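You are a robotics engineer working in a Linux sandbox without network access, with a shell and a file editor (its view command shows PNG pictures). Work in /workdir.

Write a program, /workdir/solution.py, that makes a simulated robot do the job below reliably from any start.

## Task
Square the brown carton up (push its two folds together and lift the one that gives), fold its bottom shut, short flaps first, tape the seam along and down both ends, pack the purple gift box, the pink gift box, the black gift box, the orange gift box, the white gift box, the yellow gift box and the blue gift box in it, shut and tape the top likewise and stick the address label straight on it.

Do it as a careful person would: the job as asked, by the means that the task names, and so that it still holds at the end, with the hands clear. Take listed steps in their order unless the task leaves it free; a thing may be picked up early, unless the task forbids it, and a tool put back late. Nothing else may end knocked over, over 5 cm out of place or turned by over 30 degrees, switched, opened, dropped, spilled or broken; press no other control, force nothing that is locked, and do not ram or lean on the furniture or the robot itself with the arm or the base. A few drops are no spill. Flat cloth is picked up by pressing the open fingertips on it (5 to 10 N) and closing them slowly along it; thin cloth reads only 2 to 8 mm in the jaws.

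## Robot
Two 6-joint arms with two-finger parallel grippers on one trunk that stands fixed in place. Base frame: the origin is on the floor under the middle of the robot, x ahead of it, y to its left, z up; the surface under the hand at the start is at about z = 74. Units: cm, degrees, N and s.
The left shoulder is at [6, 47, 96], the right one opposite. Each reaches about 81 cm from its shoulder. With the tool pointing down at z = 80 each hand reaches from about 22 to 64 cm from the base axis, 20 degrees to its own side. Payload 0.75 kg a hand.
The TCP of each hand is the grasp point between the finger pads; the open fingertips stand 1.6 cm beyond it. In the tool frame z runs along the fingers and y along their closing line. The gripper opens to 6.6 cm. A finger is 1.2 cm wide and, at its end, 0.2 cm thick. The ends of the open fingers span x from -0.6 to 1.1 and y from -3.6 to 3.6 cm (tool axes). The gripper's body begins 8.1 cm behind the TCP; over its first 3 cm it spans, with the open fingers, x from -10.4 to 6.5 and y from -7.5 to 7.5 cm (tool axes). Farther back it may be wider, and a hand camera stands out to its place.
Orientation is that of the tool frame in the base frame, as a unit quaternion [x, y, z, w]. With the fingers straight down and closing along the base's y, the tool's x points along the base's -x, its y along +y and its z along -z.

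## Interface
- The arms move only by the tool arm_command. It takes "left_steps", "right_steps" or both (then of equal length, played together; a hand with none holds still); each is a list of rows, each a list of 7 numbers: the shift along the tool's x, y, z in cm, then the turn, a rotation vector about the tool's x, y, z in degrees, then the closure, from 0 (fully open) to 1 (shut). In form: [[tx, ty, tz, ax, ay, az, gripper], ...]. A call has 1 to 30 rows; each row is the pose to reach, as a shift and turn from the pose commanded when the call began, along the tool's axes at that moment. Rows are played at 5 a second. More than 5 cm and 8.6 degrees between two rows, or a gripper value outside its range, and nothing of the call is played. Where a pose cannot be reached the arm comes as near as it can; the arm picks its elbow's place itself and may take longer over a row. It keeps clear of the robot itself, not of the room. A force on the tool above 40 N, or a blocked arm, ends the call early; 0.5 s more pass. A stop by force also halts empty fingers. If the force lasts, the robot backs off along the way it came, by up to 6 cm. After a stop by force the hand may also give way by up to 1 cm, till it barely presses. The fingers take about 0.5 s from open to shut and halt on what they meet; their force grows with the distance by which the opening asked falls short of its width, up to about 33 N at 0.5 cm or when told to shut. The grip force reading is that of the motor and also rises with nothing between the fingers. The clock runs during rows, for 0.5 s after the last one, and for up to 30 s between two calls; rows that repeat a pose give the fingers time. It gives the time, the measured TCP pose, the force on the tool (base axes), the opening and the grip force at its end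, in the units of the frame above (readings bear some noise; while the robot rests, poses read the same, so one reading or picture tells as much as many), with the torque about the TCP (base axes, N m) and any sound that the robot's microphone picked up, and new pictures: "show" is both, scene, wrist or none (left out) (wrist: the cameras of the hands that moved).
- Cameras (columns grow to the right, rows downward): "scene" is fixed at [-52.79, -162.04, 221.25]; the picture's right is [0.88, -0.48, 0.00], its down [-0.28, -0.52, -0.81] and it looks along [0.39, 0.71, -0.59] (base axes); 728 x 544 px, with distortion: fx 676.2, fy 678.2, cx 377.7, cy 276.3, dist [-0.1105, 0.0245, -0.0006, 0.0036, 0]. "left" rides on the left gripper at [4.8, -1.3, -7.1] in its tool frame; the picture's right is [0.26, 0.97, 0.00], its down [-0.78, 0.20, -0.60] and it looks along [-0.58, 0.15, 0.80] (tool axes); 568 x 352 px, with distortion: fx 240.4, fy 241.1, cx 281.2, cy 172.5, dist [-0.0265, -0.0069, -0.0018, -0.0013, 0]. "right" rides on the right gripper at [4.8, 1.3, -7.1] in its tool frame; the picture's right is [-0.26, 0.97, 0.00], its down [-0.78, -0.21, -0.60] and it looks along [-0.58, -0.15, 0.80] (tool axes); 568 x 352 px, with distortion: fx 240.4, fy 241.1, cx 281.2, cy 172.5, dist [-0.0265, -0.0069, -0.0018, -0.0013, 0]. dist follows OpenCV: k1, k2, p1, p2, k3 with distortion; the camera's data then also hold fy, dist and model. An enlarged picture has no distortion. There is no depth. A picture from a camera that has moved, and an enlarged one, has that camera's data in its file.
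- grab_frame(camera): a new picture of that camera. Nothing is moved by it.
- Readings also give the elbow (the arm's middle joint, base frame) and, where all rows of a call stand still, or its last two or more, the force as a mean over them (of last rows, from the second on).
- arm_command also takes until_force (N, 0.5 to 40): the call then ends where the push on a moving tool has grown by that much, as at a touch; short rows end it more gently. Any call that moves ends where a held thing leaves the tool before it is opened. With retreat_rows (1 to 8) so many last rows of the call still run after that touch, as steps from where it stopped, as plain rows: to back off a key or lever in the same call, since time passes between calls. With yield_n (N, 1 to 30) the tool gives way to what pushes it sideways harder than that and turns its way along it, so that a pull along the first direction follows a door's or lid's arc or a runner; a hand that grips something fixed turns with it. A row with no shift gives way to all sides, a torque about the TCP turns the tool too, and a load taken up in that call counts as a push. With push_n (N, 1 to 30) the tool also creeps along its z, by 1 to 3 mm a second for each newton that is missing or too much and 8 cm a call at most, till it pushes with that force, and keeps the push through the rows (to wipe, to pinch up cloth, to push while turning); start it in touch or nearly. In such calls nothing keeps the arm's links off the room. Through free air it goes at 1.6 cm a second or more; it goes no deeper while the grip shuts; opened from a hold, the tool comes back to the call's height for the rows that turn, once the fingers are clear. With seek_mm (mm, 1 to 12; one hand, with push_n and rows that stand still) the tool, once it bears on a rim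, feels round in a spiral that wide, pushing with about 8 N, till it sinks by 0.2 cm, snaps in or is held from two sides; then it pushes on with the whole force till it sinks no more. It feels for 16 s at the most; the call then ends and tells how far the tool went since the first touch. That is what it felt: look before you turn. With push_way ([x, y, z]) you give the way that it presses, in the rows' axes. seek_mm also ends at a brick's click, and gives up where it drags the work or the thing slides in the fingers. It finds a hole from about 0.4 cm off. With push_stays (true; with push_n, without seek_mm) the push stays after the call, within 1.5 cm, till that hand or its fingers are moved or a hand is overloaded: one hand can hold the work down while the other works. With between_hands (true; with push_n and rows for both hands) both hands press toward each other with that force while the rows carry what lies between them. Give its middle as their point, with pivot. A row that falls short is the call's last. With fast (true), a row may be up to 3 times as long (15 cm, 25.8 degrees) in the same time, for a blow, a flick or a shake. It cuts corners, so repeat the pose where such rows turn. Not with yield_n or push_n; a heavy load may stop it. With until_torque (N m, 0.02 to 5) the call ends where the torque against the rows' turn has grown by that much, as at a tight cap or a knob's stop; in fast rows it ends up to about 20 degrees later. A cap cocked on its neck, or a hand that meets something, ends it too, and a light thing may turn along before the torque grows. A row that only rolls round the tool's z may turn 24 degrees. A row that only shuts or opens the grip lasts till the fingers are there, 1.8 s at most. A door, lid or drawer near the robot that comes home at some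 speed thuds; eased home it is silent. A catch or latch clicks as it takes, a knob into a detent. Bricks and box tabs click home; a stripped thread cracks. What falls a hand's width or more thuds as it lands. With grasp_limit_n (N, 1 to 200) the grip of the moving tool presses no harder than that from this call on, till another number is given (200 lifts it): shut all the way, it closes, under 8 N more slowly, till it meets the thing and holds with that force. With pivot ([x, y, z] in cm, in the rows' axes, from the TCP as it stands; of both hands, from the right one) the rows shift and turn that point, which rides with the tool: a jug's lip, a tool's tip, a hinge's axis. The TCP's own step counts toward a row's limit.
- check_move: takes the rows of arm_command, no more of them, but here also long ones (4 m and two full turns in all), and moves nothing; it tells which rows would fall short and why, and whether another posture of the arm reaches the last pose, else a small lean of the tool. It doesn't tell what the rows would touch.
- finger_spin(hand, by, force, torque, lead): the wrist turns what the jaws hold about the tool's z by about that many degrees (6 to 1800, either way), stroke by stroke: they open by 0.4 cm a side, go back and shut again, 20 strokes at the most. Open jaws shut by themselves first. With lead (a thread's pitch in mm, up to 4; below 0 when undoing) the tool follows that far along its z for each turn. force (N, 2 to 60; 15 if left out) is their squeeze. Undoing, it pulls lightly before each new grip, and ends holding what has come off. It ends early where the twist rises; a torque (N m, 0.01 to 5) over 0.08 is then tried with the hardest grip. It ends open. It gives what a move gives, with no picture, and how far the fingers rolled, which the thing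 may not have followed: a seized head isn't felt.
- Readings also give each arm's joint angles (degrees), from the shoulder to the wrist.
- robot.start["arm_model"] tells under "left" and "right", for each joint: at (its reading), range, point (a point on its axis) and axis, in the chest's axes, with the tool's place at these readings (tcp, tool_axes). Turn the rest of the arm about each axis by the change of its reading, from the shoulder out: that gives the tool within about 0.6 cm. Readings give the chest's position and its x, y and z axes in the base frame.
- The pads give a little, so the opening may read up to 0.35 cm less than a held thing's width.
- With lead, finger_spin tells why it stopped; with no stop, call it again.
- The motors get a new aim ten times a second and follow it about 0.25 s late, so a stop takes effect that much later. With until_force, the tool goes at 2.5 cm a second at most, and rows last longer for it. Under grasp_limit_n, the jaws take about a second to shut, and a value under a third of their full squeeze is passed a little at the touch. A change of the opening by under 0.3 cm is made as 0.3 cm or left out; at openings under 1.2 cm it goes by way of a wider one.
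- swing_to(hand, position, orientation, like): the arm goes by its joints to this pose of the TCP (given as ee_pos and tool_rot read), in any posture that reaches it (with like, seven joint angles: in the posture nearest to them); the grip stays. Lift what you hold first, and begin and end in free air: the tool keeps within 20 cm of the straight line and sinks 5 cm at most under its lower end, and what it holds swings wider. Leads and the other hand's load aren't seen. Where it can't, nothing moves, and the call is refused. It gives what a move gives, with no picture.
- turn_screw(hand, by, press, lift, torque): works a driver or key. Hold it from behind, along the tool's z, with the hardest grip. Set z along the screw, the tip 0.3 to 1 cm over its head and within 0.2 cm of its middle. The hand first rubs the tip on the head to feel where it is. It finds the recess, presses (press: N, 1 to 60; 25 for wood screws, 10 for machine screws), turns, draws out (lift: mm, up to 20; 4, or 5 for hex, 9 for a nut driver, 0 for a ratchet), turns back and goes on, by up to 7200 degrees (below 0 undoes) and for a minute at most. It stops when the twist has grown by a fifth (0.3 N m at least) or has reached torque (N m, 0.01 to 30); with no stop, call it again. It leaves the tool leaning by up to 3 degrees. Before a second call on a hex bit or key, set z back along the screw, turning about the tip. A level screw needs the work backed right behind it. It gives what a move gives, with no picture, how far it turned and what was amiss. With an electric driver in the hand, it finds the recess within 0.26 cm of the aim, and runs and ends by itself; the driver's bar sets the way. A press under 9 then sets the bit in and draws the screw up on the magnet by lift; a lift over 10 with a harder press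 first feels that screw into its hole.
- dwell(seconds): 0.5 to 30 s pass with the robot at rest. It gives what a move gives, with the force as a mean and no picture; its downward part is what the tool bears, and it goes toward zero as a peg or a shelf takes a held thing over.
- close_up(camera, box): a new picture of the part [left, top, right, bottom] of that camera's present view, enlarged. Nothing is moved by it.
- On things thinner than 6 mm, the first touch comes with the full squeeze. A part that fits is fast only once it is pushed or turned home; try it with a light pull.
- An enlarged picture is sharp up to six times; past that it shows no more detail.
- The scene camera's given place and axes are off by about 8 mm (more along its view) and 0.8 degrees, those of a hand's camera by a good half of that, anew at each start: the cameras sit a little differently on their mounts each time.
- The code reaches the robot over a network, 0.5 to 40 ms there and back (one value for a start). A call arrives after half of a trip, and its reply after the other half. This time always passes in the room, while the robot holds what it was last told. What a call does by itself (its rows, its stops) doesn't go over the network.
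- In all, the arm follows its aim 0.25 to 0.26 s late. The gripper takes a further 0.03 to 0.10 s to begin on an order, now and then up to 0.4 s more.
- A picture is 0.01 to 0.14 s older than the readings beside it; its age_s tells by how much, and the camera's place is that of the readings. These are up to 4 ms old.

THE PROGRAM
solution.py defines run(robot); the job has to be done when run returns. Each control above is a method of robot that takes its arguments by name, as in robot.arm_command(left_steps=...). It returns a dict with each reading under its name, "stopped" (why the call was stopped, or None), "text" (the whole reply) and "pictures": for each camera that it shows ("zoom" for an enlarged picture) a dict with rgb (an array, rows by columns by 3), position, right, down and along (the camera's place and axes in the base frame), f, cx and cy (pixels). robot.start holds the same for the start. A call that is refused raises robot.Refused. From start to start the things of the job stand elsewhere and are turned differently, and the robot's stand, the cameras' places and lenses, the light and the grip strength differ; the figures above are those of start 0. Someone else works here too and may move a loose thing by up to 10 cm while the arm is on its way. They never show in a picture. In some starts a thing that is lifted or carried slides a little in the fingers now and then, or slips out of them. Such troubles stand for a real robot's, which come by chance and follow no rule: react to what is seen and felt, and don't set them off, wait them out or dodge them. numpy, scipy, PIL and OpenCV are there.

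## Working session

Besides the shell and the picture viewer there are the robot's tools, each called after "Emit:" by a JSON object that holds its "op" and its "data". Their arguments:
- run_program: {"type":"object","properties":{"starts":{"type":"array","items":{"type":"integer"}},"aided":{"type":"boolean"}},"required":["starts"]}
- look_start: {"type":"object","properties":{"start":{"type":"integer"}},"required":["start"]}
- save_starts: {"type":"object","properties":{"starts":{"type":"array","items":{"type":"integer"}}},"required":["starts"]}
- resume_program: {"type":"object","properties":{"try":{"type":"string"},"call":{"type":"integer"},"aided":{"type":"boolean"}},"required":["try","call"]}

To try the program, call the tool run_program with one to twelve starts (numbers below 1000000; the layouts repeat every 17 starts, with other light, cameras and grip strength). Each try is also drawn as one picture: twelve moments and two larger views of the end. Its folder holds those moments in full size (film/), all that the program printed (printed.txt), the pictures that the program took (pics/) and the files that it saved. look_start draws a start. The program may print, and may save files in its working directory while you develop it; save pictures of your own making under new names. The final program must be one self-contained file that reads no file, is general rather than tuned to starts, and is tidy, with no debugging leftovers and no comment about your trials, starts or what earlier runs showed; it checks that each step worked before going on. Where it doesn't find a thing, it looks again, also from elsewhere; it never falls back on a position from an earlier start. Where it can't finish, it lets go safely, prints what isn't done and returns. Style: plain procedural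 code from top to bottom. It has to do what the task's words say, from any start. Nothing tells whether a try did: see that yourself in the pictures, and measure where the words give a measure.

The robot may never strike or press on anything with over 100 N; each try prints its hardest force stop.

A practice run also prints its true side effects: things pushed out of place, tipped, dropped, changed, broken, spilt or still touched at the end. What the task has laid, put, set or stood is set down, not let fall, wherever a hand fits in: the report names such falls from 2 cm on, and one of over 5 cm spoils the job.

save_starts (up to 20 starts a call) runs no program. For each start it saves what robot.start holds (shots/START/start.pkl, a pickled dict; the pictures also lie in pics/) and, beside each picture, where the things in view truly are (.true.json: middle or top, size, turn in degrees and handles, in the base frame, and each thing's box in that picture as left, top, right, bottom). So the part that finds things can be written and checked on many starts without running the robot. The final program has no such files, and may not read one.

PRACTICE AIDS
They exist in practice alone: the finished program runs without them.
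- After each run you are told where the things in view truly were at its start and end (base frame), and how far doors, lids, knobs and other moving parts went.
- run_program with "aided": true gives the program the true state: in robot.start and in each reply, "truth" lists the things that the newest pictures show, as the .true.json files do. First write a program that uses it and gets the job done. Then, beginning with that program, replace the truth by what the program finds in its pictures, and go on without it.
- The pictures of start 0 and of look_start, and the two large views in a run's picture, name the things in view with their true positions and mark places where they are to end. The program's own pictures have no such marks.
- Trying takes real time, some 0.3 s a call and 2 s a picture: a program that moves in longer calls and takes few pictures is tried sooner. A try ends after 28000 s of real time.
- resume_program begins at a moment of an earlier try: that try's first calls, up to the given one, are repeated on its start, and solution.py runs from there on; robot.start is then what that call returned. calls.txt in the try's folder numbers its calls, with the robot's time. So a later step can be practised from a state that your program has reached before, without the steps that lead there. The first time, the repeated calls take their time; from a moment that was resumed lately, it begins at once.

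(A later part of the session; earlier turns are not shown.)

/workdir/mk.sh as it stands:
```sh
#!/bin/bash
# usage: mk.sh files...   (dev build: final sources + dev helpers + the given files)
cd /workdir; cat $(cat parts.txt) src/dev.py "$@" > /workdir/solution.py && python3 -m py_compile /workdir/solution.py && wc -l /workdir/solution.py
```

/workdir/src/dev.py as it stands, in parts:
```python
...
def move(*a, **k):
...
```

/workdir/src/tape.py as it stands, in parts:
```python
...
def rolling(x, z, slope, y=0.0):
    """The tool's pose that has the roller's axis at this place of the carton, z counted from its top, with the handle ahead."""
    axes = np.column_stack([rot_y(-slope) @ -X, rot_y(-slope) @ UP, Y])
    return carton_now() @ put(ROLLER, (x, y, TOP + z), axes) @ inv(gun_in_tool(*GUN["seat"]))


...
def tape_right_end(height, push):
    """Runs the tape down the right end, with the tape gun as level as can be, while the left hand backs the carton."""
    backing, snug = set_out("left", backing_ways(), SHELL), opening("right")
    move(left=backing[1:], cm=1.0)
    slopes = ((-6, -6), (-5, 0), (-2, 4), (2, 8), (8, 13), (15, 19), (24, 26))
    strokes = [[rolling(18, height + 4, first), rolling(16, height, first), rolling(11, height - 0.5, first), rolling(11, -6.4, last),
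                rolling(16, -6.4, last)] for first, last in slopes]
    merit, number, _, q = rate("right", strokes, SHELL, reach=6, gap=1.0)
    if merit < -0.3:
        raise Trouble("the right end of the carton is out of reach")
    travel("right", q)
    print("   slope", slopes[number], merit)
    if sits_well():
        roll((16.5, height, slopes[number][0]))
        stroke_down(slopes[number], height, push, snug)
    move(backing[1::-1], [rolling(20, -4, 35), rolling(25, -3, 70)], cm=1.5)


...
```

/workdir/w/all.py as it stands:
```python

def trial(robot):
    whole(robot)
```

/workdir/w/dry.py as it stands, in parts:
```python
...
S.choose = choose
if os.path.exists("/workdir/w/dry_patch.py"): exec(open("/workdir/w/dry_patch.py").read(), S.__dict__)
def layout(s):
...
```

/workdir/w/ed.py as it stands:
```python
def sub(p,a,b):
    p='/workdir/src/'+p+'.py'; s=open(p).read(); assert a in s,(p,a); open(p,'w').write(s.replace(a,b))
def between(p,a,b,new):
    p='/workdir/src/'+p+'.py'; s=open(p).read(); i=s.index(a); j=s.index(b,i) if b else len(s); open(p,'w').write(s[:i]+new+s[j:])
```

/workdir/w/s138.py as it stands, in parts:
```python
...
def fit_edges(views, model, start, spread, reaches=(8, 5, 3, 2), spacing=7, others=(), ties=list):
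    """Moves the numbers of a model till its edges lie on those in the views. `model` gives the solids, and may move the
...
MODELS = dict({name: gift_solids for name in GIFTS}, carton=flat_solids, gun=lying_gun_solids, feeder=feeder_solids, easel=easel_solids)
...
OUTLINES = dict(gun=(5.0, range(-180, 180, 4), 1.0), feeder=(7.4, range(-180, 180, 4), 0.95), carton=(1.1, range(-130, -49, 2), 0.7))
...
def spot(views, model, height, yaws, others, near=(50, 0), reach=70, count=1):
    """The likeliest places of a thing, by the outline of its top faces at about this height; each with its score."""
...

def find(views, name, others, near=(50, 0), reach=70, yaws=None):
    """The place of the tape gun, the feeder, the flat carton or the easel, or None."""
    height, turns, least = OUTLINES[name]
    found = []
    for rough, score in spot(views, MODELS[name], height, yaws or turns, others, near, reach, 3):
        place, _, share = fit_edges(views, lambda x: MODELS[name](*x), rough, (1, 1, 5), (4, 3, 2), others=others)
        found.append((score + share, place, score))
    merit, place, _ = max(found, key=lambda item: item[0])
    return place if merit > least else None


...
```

```bash
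cd /workdir; cat src/setup.py src/flaps.py
```

```text
# ---------------------------------------------------------------- setting the carton up

DIAGONAL = -50.0


def workplace():
    return vec(max(37.0, STATE["edge"] + 8.5), -3.5, DIAGONAL)


def anvil_way(F, along):
    """The left hand, half open, standing on the table behind the left fold."""
    T = F @ put(TIP, (-13.3, along - 0.6, -0.2), tool_axes(lean(X, 27), -Y))
    return [shifted(T, 10 * UP), shifted(T, 2 * UP), T]


def pusher(F, along, flip, x, z, slope=12.0):
    """The open right hand with the inside of its rear finger's tip at this place of the carton's cross-section."""
    return F @ put((0.25, 3.3 * flip, 1.6), (x, along, z), tool_axes(lean(-X, slope), flip * X))


def pusher_way(F, along, flip, first=2.0, push=3.2):
    """The right hand comes down beside the right fold, and carries it on an arc from this angle of the wall to past upright."""
    fold = lambda angle: vec(10.6 + 17 * np.cos(np.radians(angle)), 0.3 + 17 * np.sin(np.radians(angle)))
    x, z = fold(first) + (2.8, -0.2)
    way = [pusher(F, along, flip, x, z + rise, np.interp(first, (20, 120), (12, 45))) for rise in (8 if first < 8 else 4, 2, 0)]
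    for angle in np.linspace(first, 100, 24):
        x, z = fold(angle) + unit((-13.4, 0.3) - fold(angle)) * np.interp(angle, (2, 30, 60, 120), (push, 0.8 * push, 1.6, 1.2))
        way.append(pusher(F, along, flip, x, z, np.interp(angle, (20, 120), (12, 45))))
    return way


def fold_places(F, ignore):
    """Where along the folds the hands have the most room, and how much."""
    options = []
    for along in (0, -2, 2, -4, 4):
        left = rate("left", [anvil_way(F, np.clip(along, -3, 3))], ignore)
        right = rate("right", [pusher_way(F, along, flip) for flip in (1, -1)], ignore)
        options.append((min(left[0], right[0]) - 0.05 * abs(along), along))
    return max(options)


def drag_ways(hand, F, G):
    """A shut hand bears on the flat carton with the back of a finger, and takes it from F to G."""
    ways = []
    for way_in in (SIDE[hand] * X, Y, unit(Y + SIDE[hand] * X)):
        for flip in (1, -1):
            T = put(TIP, (7 - 11 * SIDE[hand], 0, -0.1), tool_axes(lean(way_in, 25), flip * way_in))
            ways.append([shifted(F @ T, 6 * UP)] + [blend(F, G, t) @ T for t in (0, 0.5, 1)] + [shifted(G @ T, 6 * UP)])
    return ways


def squaring_place():
    """The nearest place for the flat carton where it can be squared and stood up."""
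    now, fixed, best = PLACES["carton"], ("carton", "table", *GIFTS, *HANDS), (-99, None)
    rim = [(x, y, z) for x in range(-12, 30, 2) for y in (-13.3, -6.5, 0, 6.5, 13.3) for z in (1, 5)]
    places = [vec(*(now[:2] + shift[:2] + 8.5 * (heading(now[2]) - heading(yaw))[:2]), yaw) for shift in disc(7.5, 1.5) for yaw in (now[2], -82, -90)]
    for place in sorted(places, key=lambda place: np.linalg.norm((place - now) / (1, 1, 4))):
        G, cost = flat_pose(*place), 0.2 * far_off(place) + 0.03 * np.linalg.norm((place - now) / (1, 1, 4))
        merit = min(ruler(blocks_but(fixed))(np.column_stack([apply(G, rim), np.zeros(len(rim))])).min() / 2, 0.8)
        if merit - cost > best[0]:
            merit = min(merit, fold_places(G, fixed)[0])
        if merit - cost > best[0]:
            merit = min(merit, rate("left", standing_ways(carton_pose(*place), workplace()), fixed)[0])
        best = max(best, (merit - cost, place), key=lambda item: item[0])
    return best[1]


def make_room(place):
    """Moves the gift boxes that lie where the hands or the carton will have to be, or that the carton would hide."""
    F, G, W = flat_pose(*PLACES["carton"]), flat_pose(*place), flat_pose(*workplace())
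    busy = [block(G, (-22, -6.5, 0), (35, 6.5, 9)), block(W, (-14.5, -11, 0), (14.5, 11, 9)), block(W @ pose((0, 0, 0), rot_z(-40)), (-14.5, -11, 0), (14.5, 11, 9))]
    if far_off(place):
        busy += [block(blend(F, G, t), (-12, -13.5, 0), (29, 13.5, 9)) for t in (0.5, 1)]
    busy.append(block(np.eye(4), (40, -20, TABLE), (80, 16, TABLE + 9)))
    for name in sorted(GIFTS, key=lambda name: -np.hypot(*(PLACES[name] - PLACES["carton"])[:2])):
        if ruler(busy)(vec(*PLACES[name][:2], TABLE + 2, 3.3)[None]).min() < 0:
            move_aside(name, busy)


def far_off(place):
    return np.hypot(*(place - PLACES["carton"])[:2]) > 1.4 or abs(place[2] - PLACES["carton"][2]) > 4


def find_flat():
    F = flat_pose(*PLACES["carton"])
    find_again("left", "carton", [peek(hand, apply(F, (x, 0, 1)), tilt=10) for hand, x in zip(HANDS, (-8, 25))] + [zoom(apply(F, (8, 0, 0)), 24)])


def lay_ready():
    """Slides the flat carton to where there is room to square it."""
    find_flat()
    place = squaring_place()
    for attempt in range(3):
        make_room(place)
        if not far_off(place):
            return
        for hand in HANDS:
            fingers(hand, 1.0)
        F, G = flat_pose(*PLACES["carton"]), flat_pose(*place)
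        left, right = set_out_both({hand: drag_ways(hand, F, G) for hand in HANDS}, ("carton", "table"))
        move(left[1:], right[1:], cm=1.0)
        note("carton", place)
        find_flat()


def break_folds(F, along, flip, height, firm):
    """Pushes the flat carton's folds together with this force and lifts the right one a little.
    Gives the rest of the hand's way; None if no fold gave."""
    beside = pusher_way(F, along, flip)[2]
    land("right", shifted(beside, -1.3 * UP))
    rise = np.clip(at("right")[2, 3] - beside[2, 3] + height, -0.7, 0.7)
    move(right=shifted(beside, rise * UP), cm=0.5)
    for push in np.arange(2.0, 5.0, 0.4):
        way = [shifted(T, rise * UP) for T in pusher_way(F, along, flip, push=push)]
        if not move(right=way[3], cm=0.7) or np.hypot(*STATE["reply"]["right_wrist_force"][:2]) > firm:
            break
    pressed = lag("right") @ F[:3, 0]
    if move(right=way[4:12]) and lag("right") @ F[:3, 0] < pressed + 0.3:
        return way[12:]
    move(right=way[10:1:-1])
    move(right=way[0])
    return None


def press_over(F, way):
    """Carries the right fold on till the walls lean as far as they go, and keeps them so till the creases have yielded."""
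    move(right=way)
    for _ in range(12):
        if lag("right")[2] < 1.5 and np.linalg.norm(STATE["reply"]["right_wrist_force"]) < 21:
            move(right=shifted(goal("right"), F[:3, :3] @ (-0.1, 0, -0.55)), cm=0.6)
    call("dwell", seconds=15)
    move(right=[shifted(way[-1], F[:3, :3] @ shift) for shift in ((0, 0, 0), (4, 0, 2), (9, 0, 6), (12, 0, 10))], cm=1.5)


def square():
    """Pushes the carton's two folds together till the right one rises, and so far over that it springs back to square."""
    expect(place=PLACES.pop("carton"), shear=88.0)
    del ROOM["carton"]
    for attempt in range(5):
        F, angle, ignore = flat_pose(*CARTON["numbers"][:3]), max(2.0, 90 - angle_of("shear")), (*SHELL, "table")
        fingers("left", 0.5)
        fingers("right", 0.0)
        along = fold_places(F, (*ignore, *HANDS))[1]
        left = set_out("left", [anvil_way(F, np.clip(along, -3, 3))], (*ignore, "right"), gap=1.0)
        flip = max((1, -1), key=lambda flip: rate("right", [pusher_way(F, along, flip, angle)], (*ignore, "left"), gap=1.0)[0])
        way = set_out("right", [pusher_way(F, along, flip, angle)], (*ignore, "left"), gap=1.0)
        move(left[1], way[1])
        land("left", left[2])
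        if angle < 8:
            way = break_folds(F, along, flip, 0.7 - 0.12 * attempt, 26 + 1.5 * attempt)
        else:
            move(right=way[2:4], cm=0.7)
            way = way[4:]
        if way:
            press_over(F, way)
        move(left=[shifted(goal("left"), F[:3, :3] @ shift) for shift in ((-1.5, 0, 2), (-6, 0, 16))])
        expect(place=(*apply(F, (5, 0, 0))[:2], CARTON["numbers"][2]), shear=0.0)
        inspect(7.0, [dict(CARTON, numbers=numbers) for numbers in varied(CARTON["numbers"], 3, (20, 40, 88))], shear=(-20, 88))
        if angle_of("shear") < 9:
            return
    raise Trouble("the carton would not stay square")


def standing_way(C, S, flip, slant):
    """The left hand takes the upper long flap of the lying carton C and swings it up till it stands at S."""
    G = pose((-4.5, HALF[1], 11.2), tool_axes(rot_y(-slant) @ -UP, flip * Y))
    first = C @ pose(G[:3, 3], rot_x(-12) @ G[:3, :3])
    last = S @ pose(G[:3, 3], rot_x(-11) @ G[:3, :3])
    back = shifted(first, -6 * (C @ G)[:3, 2])
    way = [shifted(back, 6 * UP), back, first]
    for t in np.linspace(0, 1, 7):
        T, tilts = blend(first, last, t), np.radians(89 * t + vec(0, 4, 8))
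        way.append(pose((*T[:2, 3], TABLE + 2 + (17.2 * np.cos(tilts) + (11.5 + S[2, 3] - TABLE) * np.sin(tilts)).max()), T[:3, :3]))
    return way + [shifted(S @ G, -0.3 * UP)]


def standing_ways(C, place):
    return [standing_way(C, upright_pose(*place), flip, slant) for slant in (25, 40, 55, 10) for flip in (1, -1)]


def stand_up():
    """Stands the lying carton up at the workplace, with the flaps that face the robot on top."""
    for attempt in range(4):
        fingers("left", 0.0)
        stand_aside("right", upright_pose(*workplace())[None, :3, 3])
        way = set_out("left", standing_ways(carton_now(), workplace()), SHELL)
        move(left=way[1])
        move(left=way[2], cm=1.5)
        fingers("left", 1.0, 6, grasp_limit_n=200)
        move(left=way[3:], cm=1.5, degrees=4)
        fingers("left", 0.5)
        move(left=shifted(goal("left"), 7 * UP - 4 * goal("left")[:3, 2]))
        before = dict(CARTON)
        CARTON["lying"] = False
        expect(place=workplace())
        inspect(4.0, [before])
        if not CARTON["lying"]:
            return set_straight()
    raise Trouble("could not stand the carton up")


def set_straight():
    """Takes the standing carton by its near long flap, and draws it to the workplace if it is off."""
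    for attempt in range(3):
        off = CARTON["numbers"][:3] - workplace()
        if np.hypot(*off[:2]) < 1.6 and abs(off[2]) < 4:
            return
        C, S = carton_now(), upright_pose(*workplace())
        grips = [hinge_of("near")[0] @ pose((0, 0, 0), rot_x(-angle_of("near"))) @ pose((0, 0, 6.8), tool_axes(lean(X, slant), flip * Y))
                 for slant in (0, 20, -20, 35, -35) for flip in (1, -1)]
        fingers("right", 0.3)
        stand_aside("left", S[None, :3, 3])
        way = set_out("right", [[C @ G @ pose((0, 0, -6))] + [blend(C, S, t) @ G for t in (0, 0.33, 0.66, 1)] for G in grips], SHELL)
        move(right=way[1], cm=1.5)
        fingers("right", 1.0, 5, grasp_limit_n=200)
        move(right=way[2:], cm=1.0, degrees=3)
        fingers("right", 0.5)
        move(right=goal("right") @ pose((0, 0, -7)))
        expect(place=workplace())
        inspect(4.0)


def tipping_way(hand, C, L, flip, swing_):
    """A shut hand presses the back of a finger on an end wall, and rolls the carton from C onto its far wall, at L."""
    way_in = SIDE[hand] * X
    hold = lambda gap: put((0.25, flip * 0.2, 1.6), vec(0, -5.3, 0.3) - way_in * (HALF[0] + 0.3 + gap),
                           rot_x(swing_) @ tool_axes(lean(way_in, 28), flip * way_in))
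    way = [shifted(C @ hold(3), 4 * UP), C @ hold(2), C @ hold(-0.8)]
    for t in np.linspace(0, 1, 10):
        B = blend(C, pose(L[:3, 3], L[:3, :3] @ rot_x(90)), t) @ pose((0, 0, 0), rot_x(-90 * t))
        low = apply(B, [(0, y, z) for y in (-8.9, 8.9) for z in (-13.7, 5.2)])[:, 2].min()
        way.append(shifted(B, (TABLE + 1.5 - low) * UP) @ hold(-0.8))
    return way + [L @ hold(-0.8), L @ hold(2), shifted(L @ hold(3), 8 * UP)]


def tip_over():
    """Rolls the carton between both hands from its open top onto its side, with that top toward the robot."""
    place = vec(workplace()[0] + 4, -3, -90)
    for attempt in range(4):
        C, L = carton_now(), flat_pose(*place, TABLE + HALF[1] + BOARD) @ pose((0, 0, 0), rot_x(-90))
        for hand in HANDS:
            fingers(hand, 1.0)
        left, right = set_out_both({hand: [tipping_way(hand, C, L, flip, swing_) for swing_ in (60, 50) for flip in (1, -1)] for hand in HANDS}, SHELL)
        move(left[1], right[1], hold=2)
        move(left[2], right[2], cm=1.0)
        move(left[3:-3], right[3:-3], cm=2.0, degrees=4)
        move(left[-3:-1], right[-3:-1], cm=1.0)
        move(left[-1], right[-1])
        before = dict(CARTON)
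        CARTON.update(lying=True, bottom=True, taped=False)
        expect(place=place, shear=0, **dict.fromkeys(FLAPS, 0))
        inspect(4.0, [before])
        if CARTON["lying"]:
            return
    raise Trouble("could not turn the carton over")


# ---------------------------------------------------------------- flaps

def on_flap(flap, angles, radii, along=0.0, side=1):
    """Places for a fingertip beside a flap at these angles: outside it (side 1) or inside (-1), `along` the carton's x or y."""
    H = carton_now() @ hinge_of(flap, angle_of("shear"))[0]
    along *= np.cross(FLAPS[flap], UP).sum()
    return [apply(H, rot_x(-angle) @ (along, -0.5 * side, radius)) for angle, radius in np.broadcast(angles, radii)]


def inward(flap):
    return carton_now()[:3, :3] @ FLAPS[flap]


def short_way(flap, rolls, last, along=0.0):
    """A shut hand folds a short flap, and on into the carton; on the way it turns from the first roll to the second."""
    angles, way = np.linspace(min(angle_of(flap), 0) - 20, last, 20), []
    for angle, place in zip(angles, on_flap(flap, angles, np.interp(angles, (20, 80), (7.0, 6.0)), along)):
        axes = tool_axes(-UP, rot_z(np.interp(angle, (35, 100), rolls)) @ inward(flap))
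        way.append(put(TIP, place, turn(np.cross(inward(flap), UP), np.interp(angle, (0, 90, 165), (30, 20, -12))) @ axes))
    return [shifted(way[0], 2 * UP - 2 * inward(flap))] + way


def back_out(way, flap):
    """The way back from a folded short flap."""
    return way[11:][::-1] + [shifted(way[11], 7 * UP - 2 * inward(flap))]


def crease_short_flaps():
    """Folds both short flaps so far in that they stay shut."""
    for attempt in range(3):
        for hand in HANDS:
            fingers(hand, 1.0)
        ways = lambda hand, along: [short_way(hand + "hand", rolls, 170, along) for rolls in ((0, -58), (-180, -122))]
        along = max((0, -2, -4), key=lambda along: min(rate("right", ways("right", along), (*SHELL, "left"))[0], 0.8))
        left, right = set_out_both({hand: ways(hand, along) for hand in HANDS}, SHELL)
        move(left[1:], right[1:], cm=1.0)
        call("dwell", seconds=6)
        move(back_out(left, "lefthand"), back_out(right, "righthand"))
        expect(lefthand=92, righthand=92, shear=0)
        inspect(lefthand=(0, 110), righthand=(0, 110))
        if min(angle_of("lefthand"), angle_of("righthand")) > 84:
            return
    raise Trouble("the short flaps would not stay down")


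def long_ways(flap, last=110):
    """A shut hand folds a long flap from outside, and ends bearing on it."""
    angles = np.linspace(min(angle_of(flap), 0) - 20, last, 16)
    ways = [[put(TIP, place, tool_axes(lean(rot_z(slant) @ inward(flap), slope), flip * np.cross(inward(flap), UP)))
             for place in on_flap(flap, angles, 6.0, -2.5)] for slope, slant in ((36, 0), (44, 0), (44, 15), (44, 30), (52, 30)) for flip in (1, -1)]
    return [[shifted(way[0], 2 * UP - inward(flap))] + way for way in ways]


def holding_ways(first, along):
    """The open left hand brings the far flap down with one finger; the other one lands on the near flap."""
    ways = []
    for slope, slant, flip in [(slope, slant, flip) for slope in (48, 56) for slant in (38, 50) for flip in (1, -1)]:
        way_in = rot_z(slant) @ inward("far")
        across = np.cross(way_in, UP)
        way = [put(TIP, place + 3.45 * across, tool_axes(lean(way_in, slope), flip * across))
               for place in on_flap("far", np.linspace(first, 95, 8), 6.6, along)]
        ways.append([shifted(way[0], 3 * UP - 2 * way_in)] + way + [shifted(way[-1], -1.6 * UP)])
    return ways


def hold_both():
    """While the right hand keeps the near flap down, the left one takes over both long flaps."""
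    tip, outward = apply(goal("right"), TIP), -inward("near")
    flatter = put(TIP, (*tip[:2], carton_now()[2, 3] + HALF[2] - 0.7), turn(np.cross(UP, outward), 18) @ goal("right")[:3, :3])
    move(shifted(goal("left"), 10 * UP - 5 * inward("far")), flatter)
    expect(near=90, far=45)
    fingers("left", 0.0)
    move(left=set_out("left", holding_ways(25, 8.5) + holding_ways(25, 7.0), SHELL, gap=0.5)[1:], cm=1.0)
    expect(far=90)
    STATE["left"]["busy"] = True
    move(right=shifted(goal("right"), 10 * UP + 8 * outward))


def fold_long_flaps():
    """Folds both long flaps at once, so that the light carton stays where it is."""
    for hand in HANDS:
        fingers(hand, 1.0)
    left, right = set_out_both(dict(left=long_ways("far"), right=long_ways("near")), SHELL, gap=0.8)
    move(left[1:], right[1:], cm=1.0)
    hold_both()


def fold_short_top_flaps():
    """Creases the right short flap; the left one lies on the gift boxes and has to be held. Gives the left hand's pose over it."""
    for hand in HANDS:
        fingers(hand, 1.0)
    ignore = ("walls", "lefthand", "righthand")
    lefts = [short_way("lefthand", (roll, roll), 96, 4.0) for roll in (45, 65, -160, 20, -135)]
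    rights = [short_way("righthand", (roll, roll), 170, along) for along in (3.0, 0.0, -3.0) for roll in (58, -58, 122, 40)]
    in_line = rate("right", rights[:8], (*ignore, "left"), gap=0.8)[0] > 0.4
    left, right = set_out_both(dict(left=lefts, right=rights[:8] if in_line else rights), ignore, gap=0.8)
    move(left[1:], right[1:], cm=1.0)
    call("dwell", seconds=10)
    move(right=back_out(right, "righthand"))
    clamp = put(TIP, apply(left[-1], TIP), turn(inward("lefthand") + 0.5 * inward("near"), -16) @ left[-1][:3, :3])
    move(left=[clamp, shifted(clamp, -2.2 * UP)], cm=0.7)
    expect(lefthand=98, righthand=96)
    return shifted(clamp, 12 * UP - 4 * inward("lefthand"))


def fold_top_flaps():
    """Folds the short flaps, then the near long one, which keeps them down, and last the far one."""
    for attempt in range(3):
        above = fold_short_top_flaps()
        set_out("right", long_ways("near"), SHELL, gap=0.8)
        glance(look("right"), righthand=(40, 110))
        if angle_of("righthand") > 82:
            way = set_out("right", long_ways("near"), SHELL, gap=0.8)
            if move(right=way[1:], cm=1.0):
                break
            move(right=way[::-1])
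        move(left=above)
        inspect(6.0, near=(-70, 60), lefthand=(20, 110), righthand=(20, 110))
    else:
        raise Trouble("the top flaps would not go down")
    expect(near=90)
    move(left=above)
    move(left=set_out("left", long_ways("far"), SHELL, gap=0.8)[1:], cm=1.0)
    hold_both()
```

```bash
cd /workdir; python3 - <<'E'
import sys; sys.path.insert(0,'/workdir/w')
from ed import *
sub('tape','''    move(backing[1::-1], [rolling(20, -4, 35), rolling(25, -3, 70)], cm=1.5)
''','''    move(backing[1::-1], [rolling(20, -4, 35), rolling(25, -3, 70)], cm=1.0, degrees=5)
''')
sub('survey','''    for rough, score in spot(views, MODELS[name], height, yaws or turns, others, near, reach, 3):
        place, _, share = fit_edges(views, lambda x: MODELS[name](*x), rough, (1, 1, 5), (4, 3, 2), others=others)
        found.append((score + share, place, score))
    merit, place, _ = max(found, key=lambda item: item[0])''','''    for rough, score in spot(views, MODELS[name], height, yaws, others, near, reach, 3):
        place, _, share = fit_edges(views, lambda x: MODELS[name](*x), rough, (1, 1, 5), (4, 3, 2), others=others)
        found.append((score + share, place))
    merit, place = max(found, key=lambda item: item[0])''')
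sub('survey','''def find(views, name, others, near=(50, 0), reach=70, yaws=None):
    """The place of the tape gun, the feeder, the flat carton or the easel, or None."""
    height, turns, least = OUTLINES[name]''','''def find(views, name, others, near=(50, 0), reach=70):
    """The place of the tape gun, the feeder or the flat carton, or None."""
    height, yaws, least = OUTLINES[name]''')
E
grep -n "yaws=" src/*.py w/dry.py | head; ./mk.sh; (for l in "0 1 2 3" "4 5 6 7" "8 9 10 11" "12 13 14 15 16"; do OMP_NUM_THREADS=1 python3 -u w/dry.py 'DEV["tell"]=0.0; everything()' $l > /tmp/dry_${l%% *}.txt 2>&1 & done; wait); tail -n 8 /tmp/dry_*.txt | cut -c1-200; nproc
```

```text
2740 /workdir/solution.py
==> /tmp/dry_0.txt <==
   press 10.9 -1.9 [0.  0.  1.7] 0.0
   press 10.2 -1.9 [0.  0.  1.7] 0.0
   press 10.2 -1.9 [0.  0.  1.7] 0.0
   press 10.2 -2.9 [0.  0.  1.7] 0.0
   press 10.2 -4.6 [0.  0.  1.7] 0.0
   press 10.2 -5.9 [0.  0.  1.7] 0.0
style (22, 0, 1) 0.98
ok 478 calls 39s

==> /tmp/dry_12.txt <==
   press 10.9 -1.9 [0.  0.  1.7] 0.0
   press 10.2 -1.9 [0.  0.  1.7] 0.0
   press 10.2 -1.9 [0.  0.  1.7] 0.0
   press 10.2 -2.9 [0.  0.  1.7] 0.0
   press 10.2 -4.6 [0.  0.  1.7] 0.0
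   press 10.2 -5.9 [0.  0.  1.7] 0.0
style (22, 0, 1) 0.98
ok 482 calls 64s

==> /tmp/dry_4.txt <==
   press 10.9 -1.9 [0.  0.  1.7] 0.0
   press 10.2 -1.9 [0.  0.  1.7] 0.0
   press 10.2 -1.9 [0.  0.  1.7] 0.0
   press 10.2 -2.9 [0.  0.  1.7] 0.0
   press 10.2 -4.6 [0.  0.  1.7] 0.0
   press 10.2 -5.9 [0.  0.  1.7] 0.0
style (30, 0, 1) 0.99
ok 483 calls 64s

==> /tmp/dry_8.txt <==
   press 10.9 -1.9 [0.  0.  1.7] 0.0
   press 10.2 -1.9 [0.  0.  1.7] 0.0
   press 10.2 -1.9 [0.  0.  1.7] 0.0
   press 10.2 -2.9 [0.  0.  1.7] 0.0
   press 10.2 -4.6 [0.  0.  1.7] 0.0
   press 10.2 -5.9 [0.  0.  1.7] 0.0
style (22, 0, 1) 0.98
ok 482 calls 72s

==> /tmp/dry_a.txt <==
start 1 [slide [ 41.  -0. -88.]->[ 46.  -0. -82.]] (black->[28. 24.]) [label (22, 0, 1)] ok 362 calls 107s
start 2 (yellow->[ 44. -50.]) (black->[52. 50.]) (purple->[40. 48.]) [label (40, -35, 1)] ok 390 calls 90s
start 3 (black->[52. 46.])    [take_gift right merit -0.10 #15 q [14 54 44 -1 71 97]]
[label (22, 0, 1)] ok 364 calls 80s
start 4 (orange->[36. 32.]) (black->[42. 42.]) [label (22, 0, 1)] ok 371 calls 60s
start 5 (black->[52. 42.]) [label (22, 0, 1)] ok 362 calls 114s
start 6 [slide [ 44.   2. -90.]->[ 46.   4. -82.]] (black->[52. 42.]) [label (22, 0, 1)] ok 369 calls 112s
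start 7 (black->[50. 42.]) [label (22, 0, -1)] ok 358 calls 94s

==> /tmp/dry_b.txt <==
start 9 [slide [ 31.   3. -70.]->[ 34.   3. -82.]] (purple->[46. 42.]) (black->[34. 50.]) [label (30, -20, -1)] ok 382 calls 81s
start 10 [slide [ 37.   2. -73.]->[ 44.   8. -90.]] (purple->[44. 40.]) (orange->[52. 50.]) (black->[32. 48.]) [label (22, 0, 1)] ok 397 calls 110s
start 11 [slide [ 35.  11. -69.]->[ 37.  11. -69.]] (black->[52. 50.]) [label (22, 0, 1)] ok 371 calls 102s
start 12 (purple->[36. 52.]) [label (40, 35, 1)] ok 361 calls 91s
start 13 (yellow->[ 48. -42.]) (black->[36. 52.]) [label (22, 0, 1)] ok 374 calls 98s
start 14 [slide [ 46.   3. -89.]->[ 46.   6. -90.]] (pink->[30. 28.]) [label (22, 0, 1)] ok 372 calls 72s
start 15 [slide [ 41.  12. -63.]->[ 44.   8. -90.]] (orange->[36. 52.]) (black->[52. 52.]) (blue->[ 52. -52.]) [label (40, 0, 1)] ok 395 calls 92s
start 16 (pink->[54. 44.]) [label (22, 0, 1)] ok 366 calls 97s
2
```

```bash
cd /workdir; grep -hc '^ok' /tmp/dry_0.txt /tmp/dry_4.txt /tmp/dry_8.txt /tmp/dry_12.txt; grep -hiE 'trouble|Traceback' /tmp/dry_{0,4,8,12}.txt; ./mk.sh w/all.py
```

```text
4
4
4
5
2743 /workdir/solution.py
```

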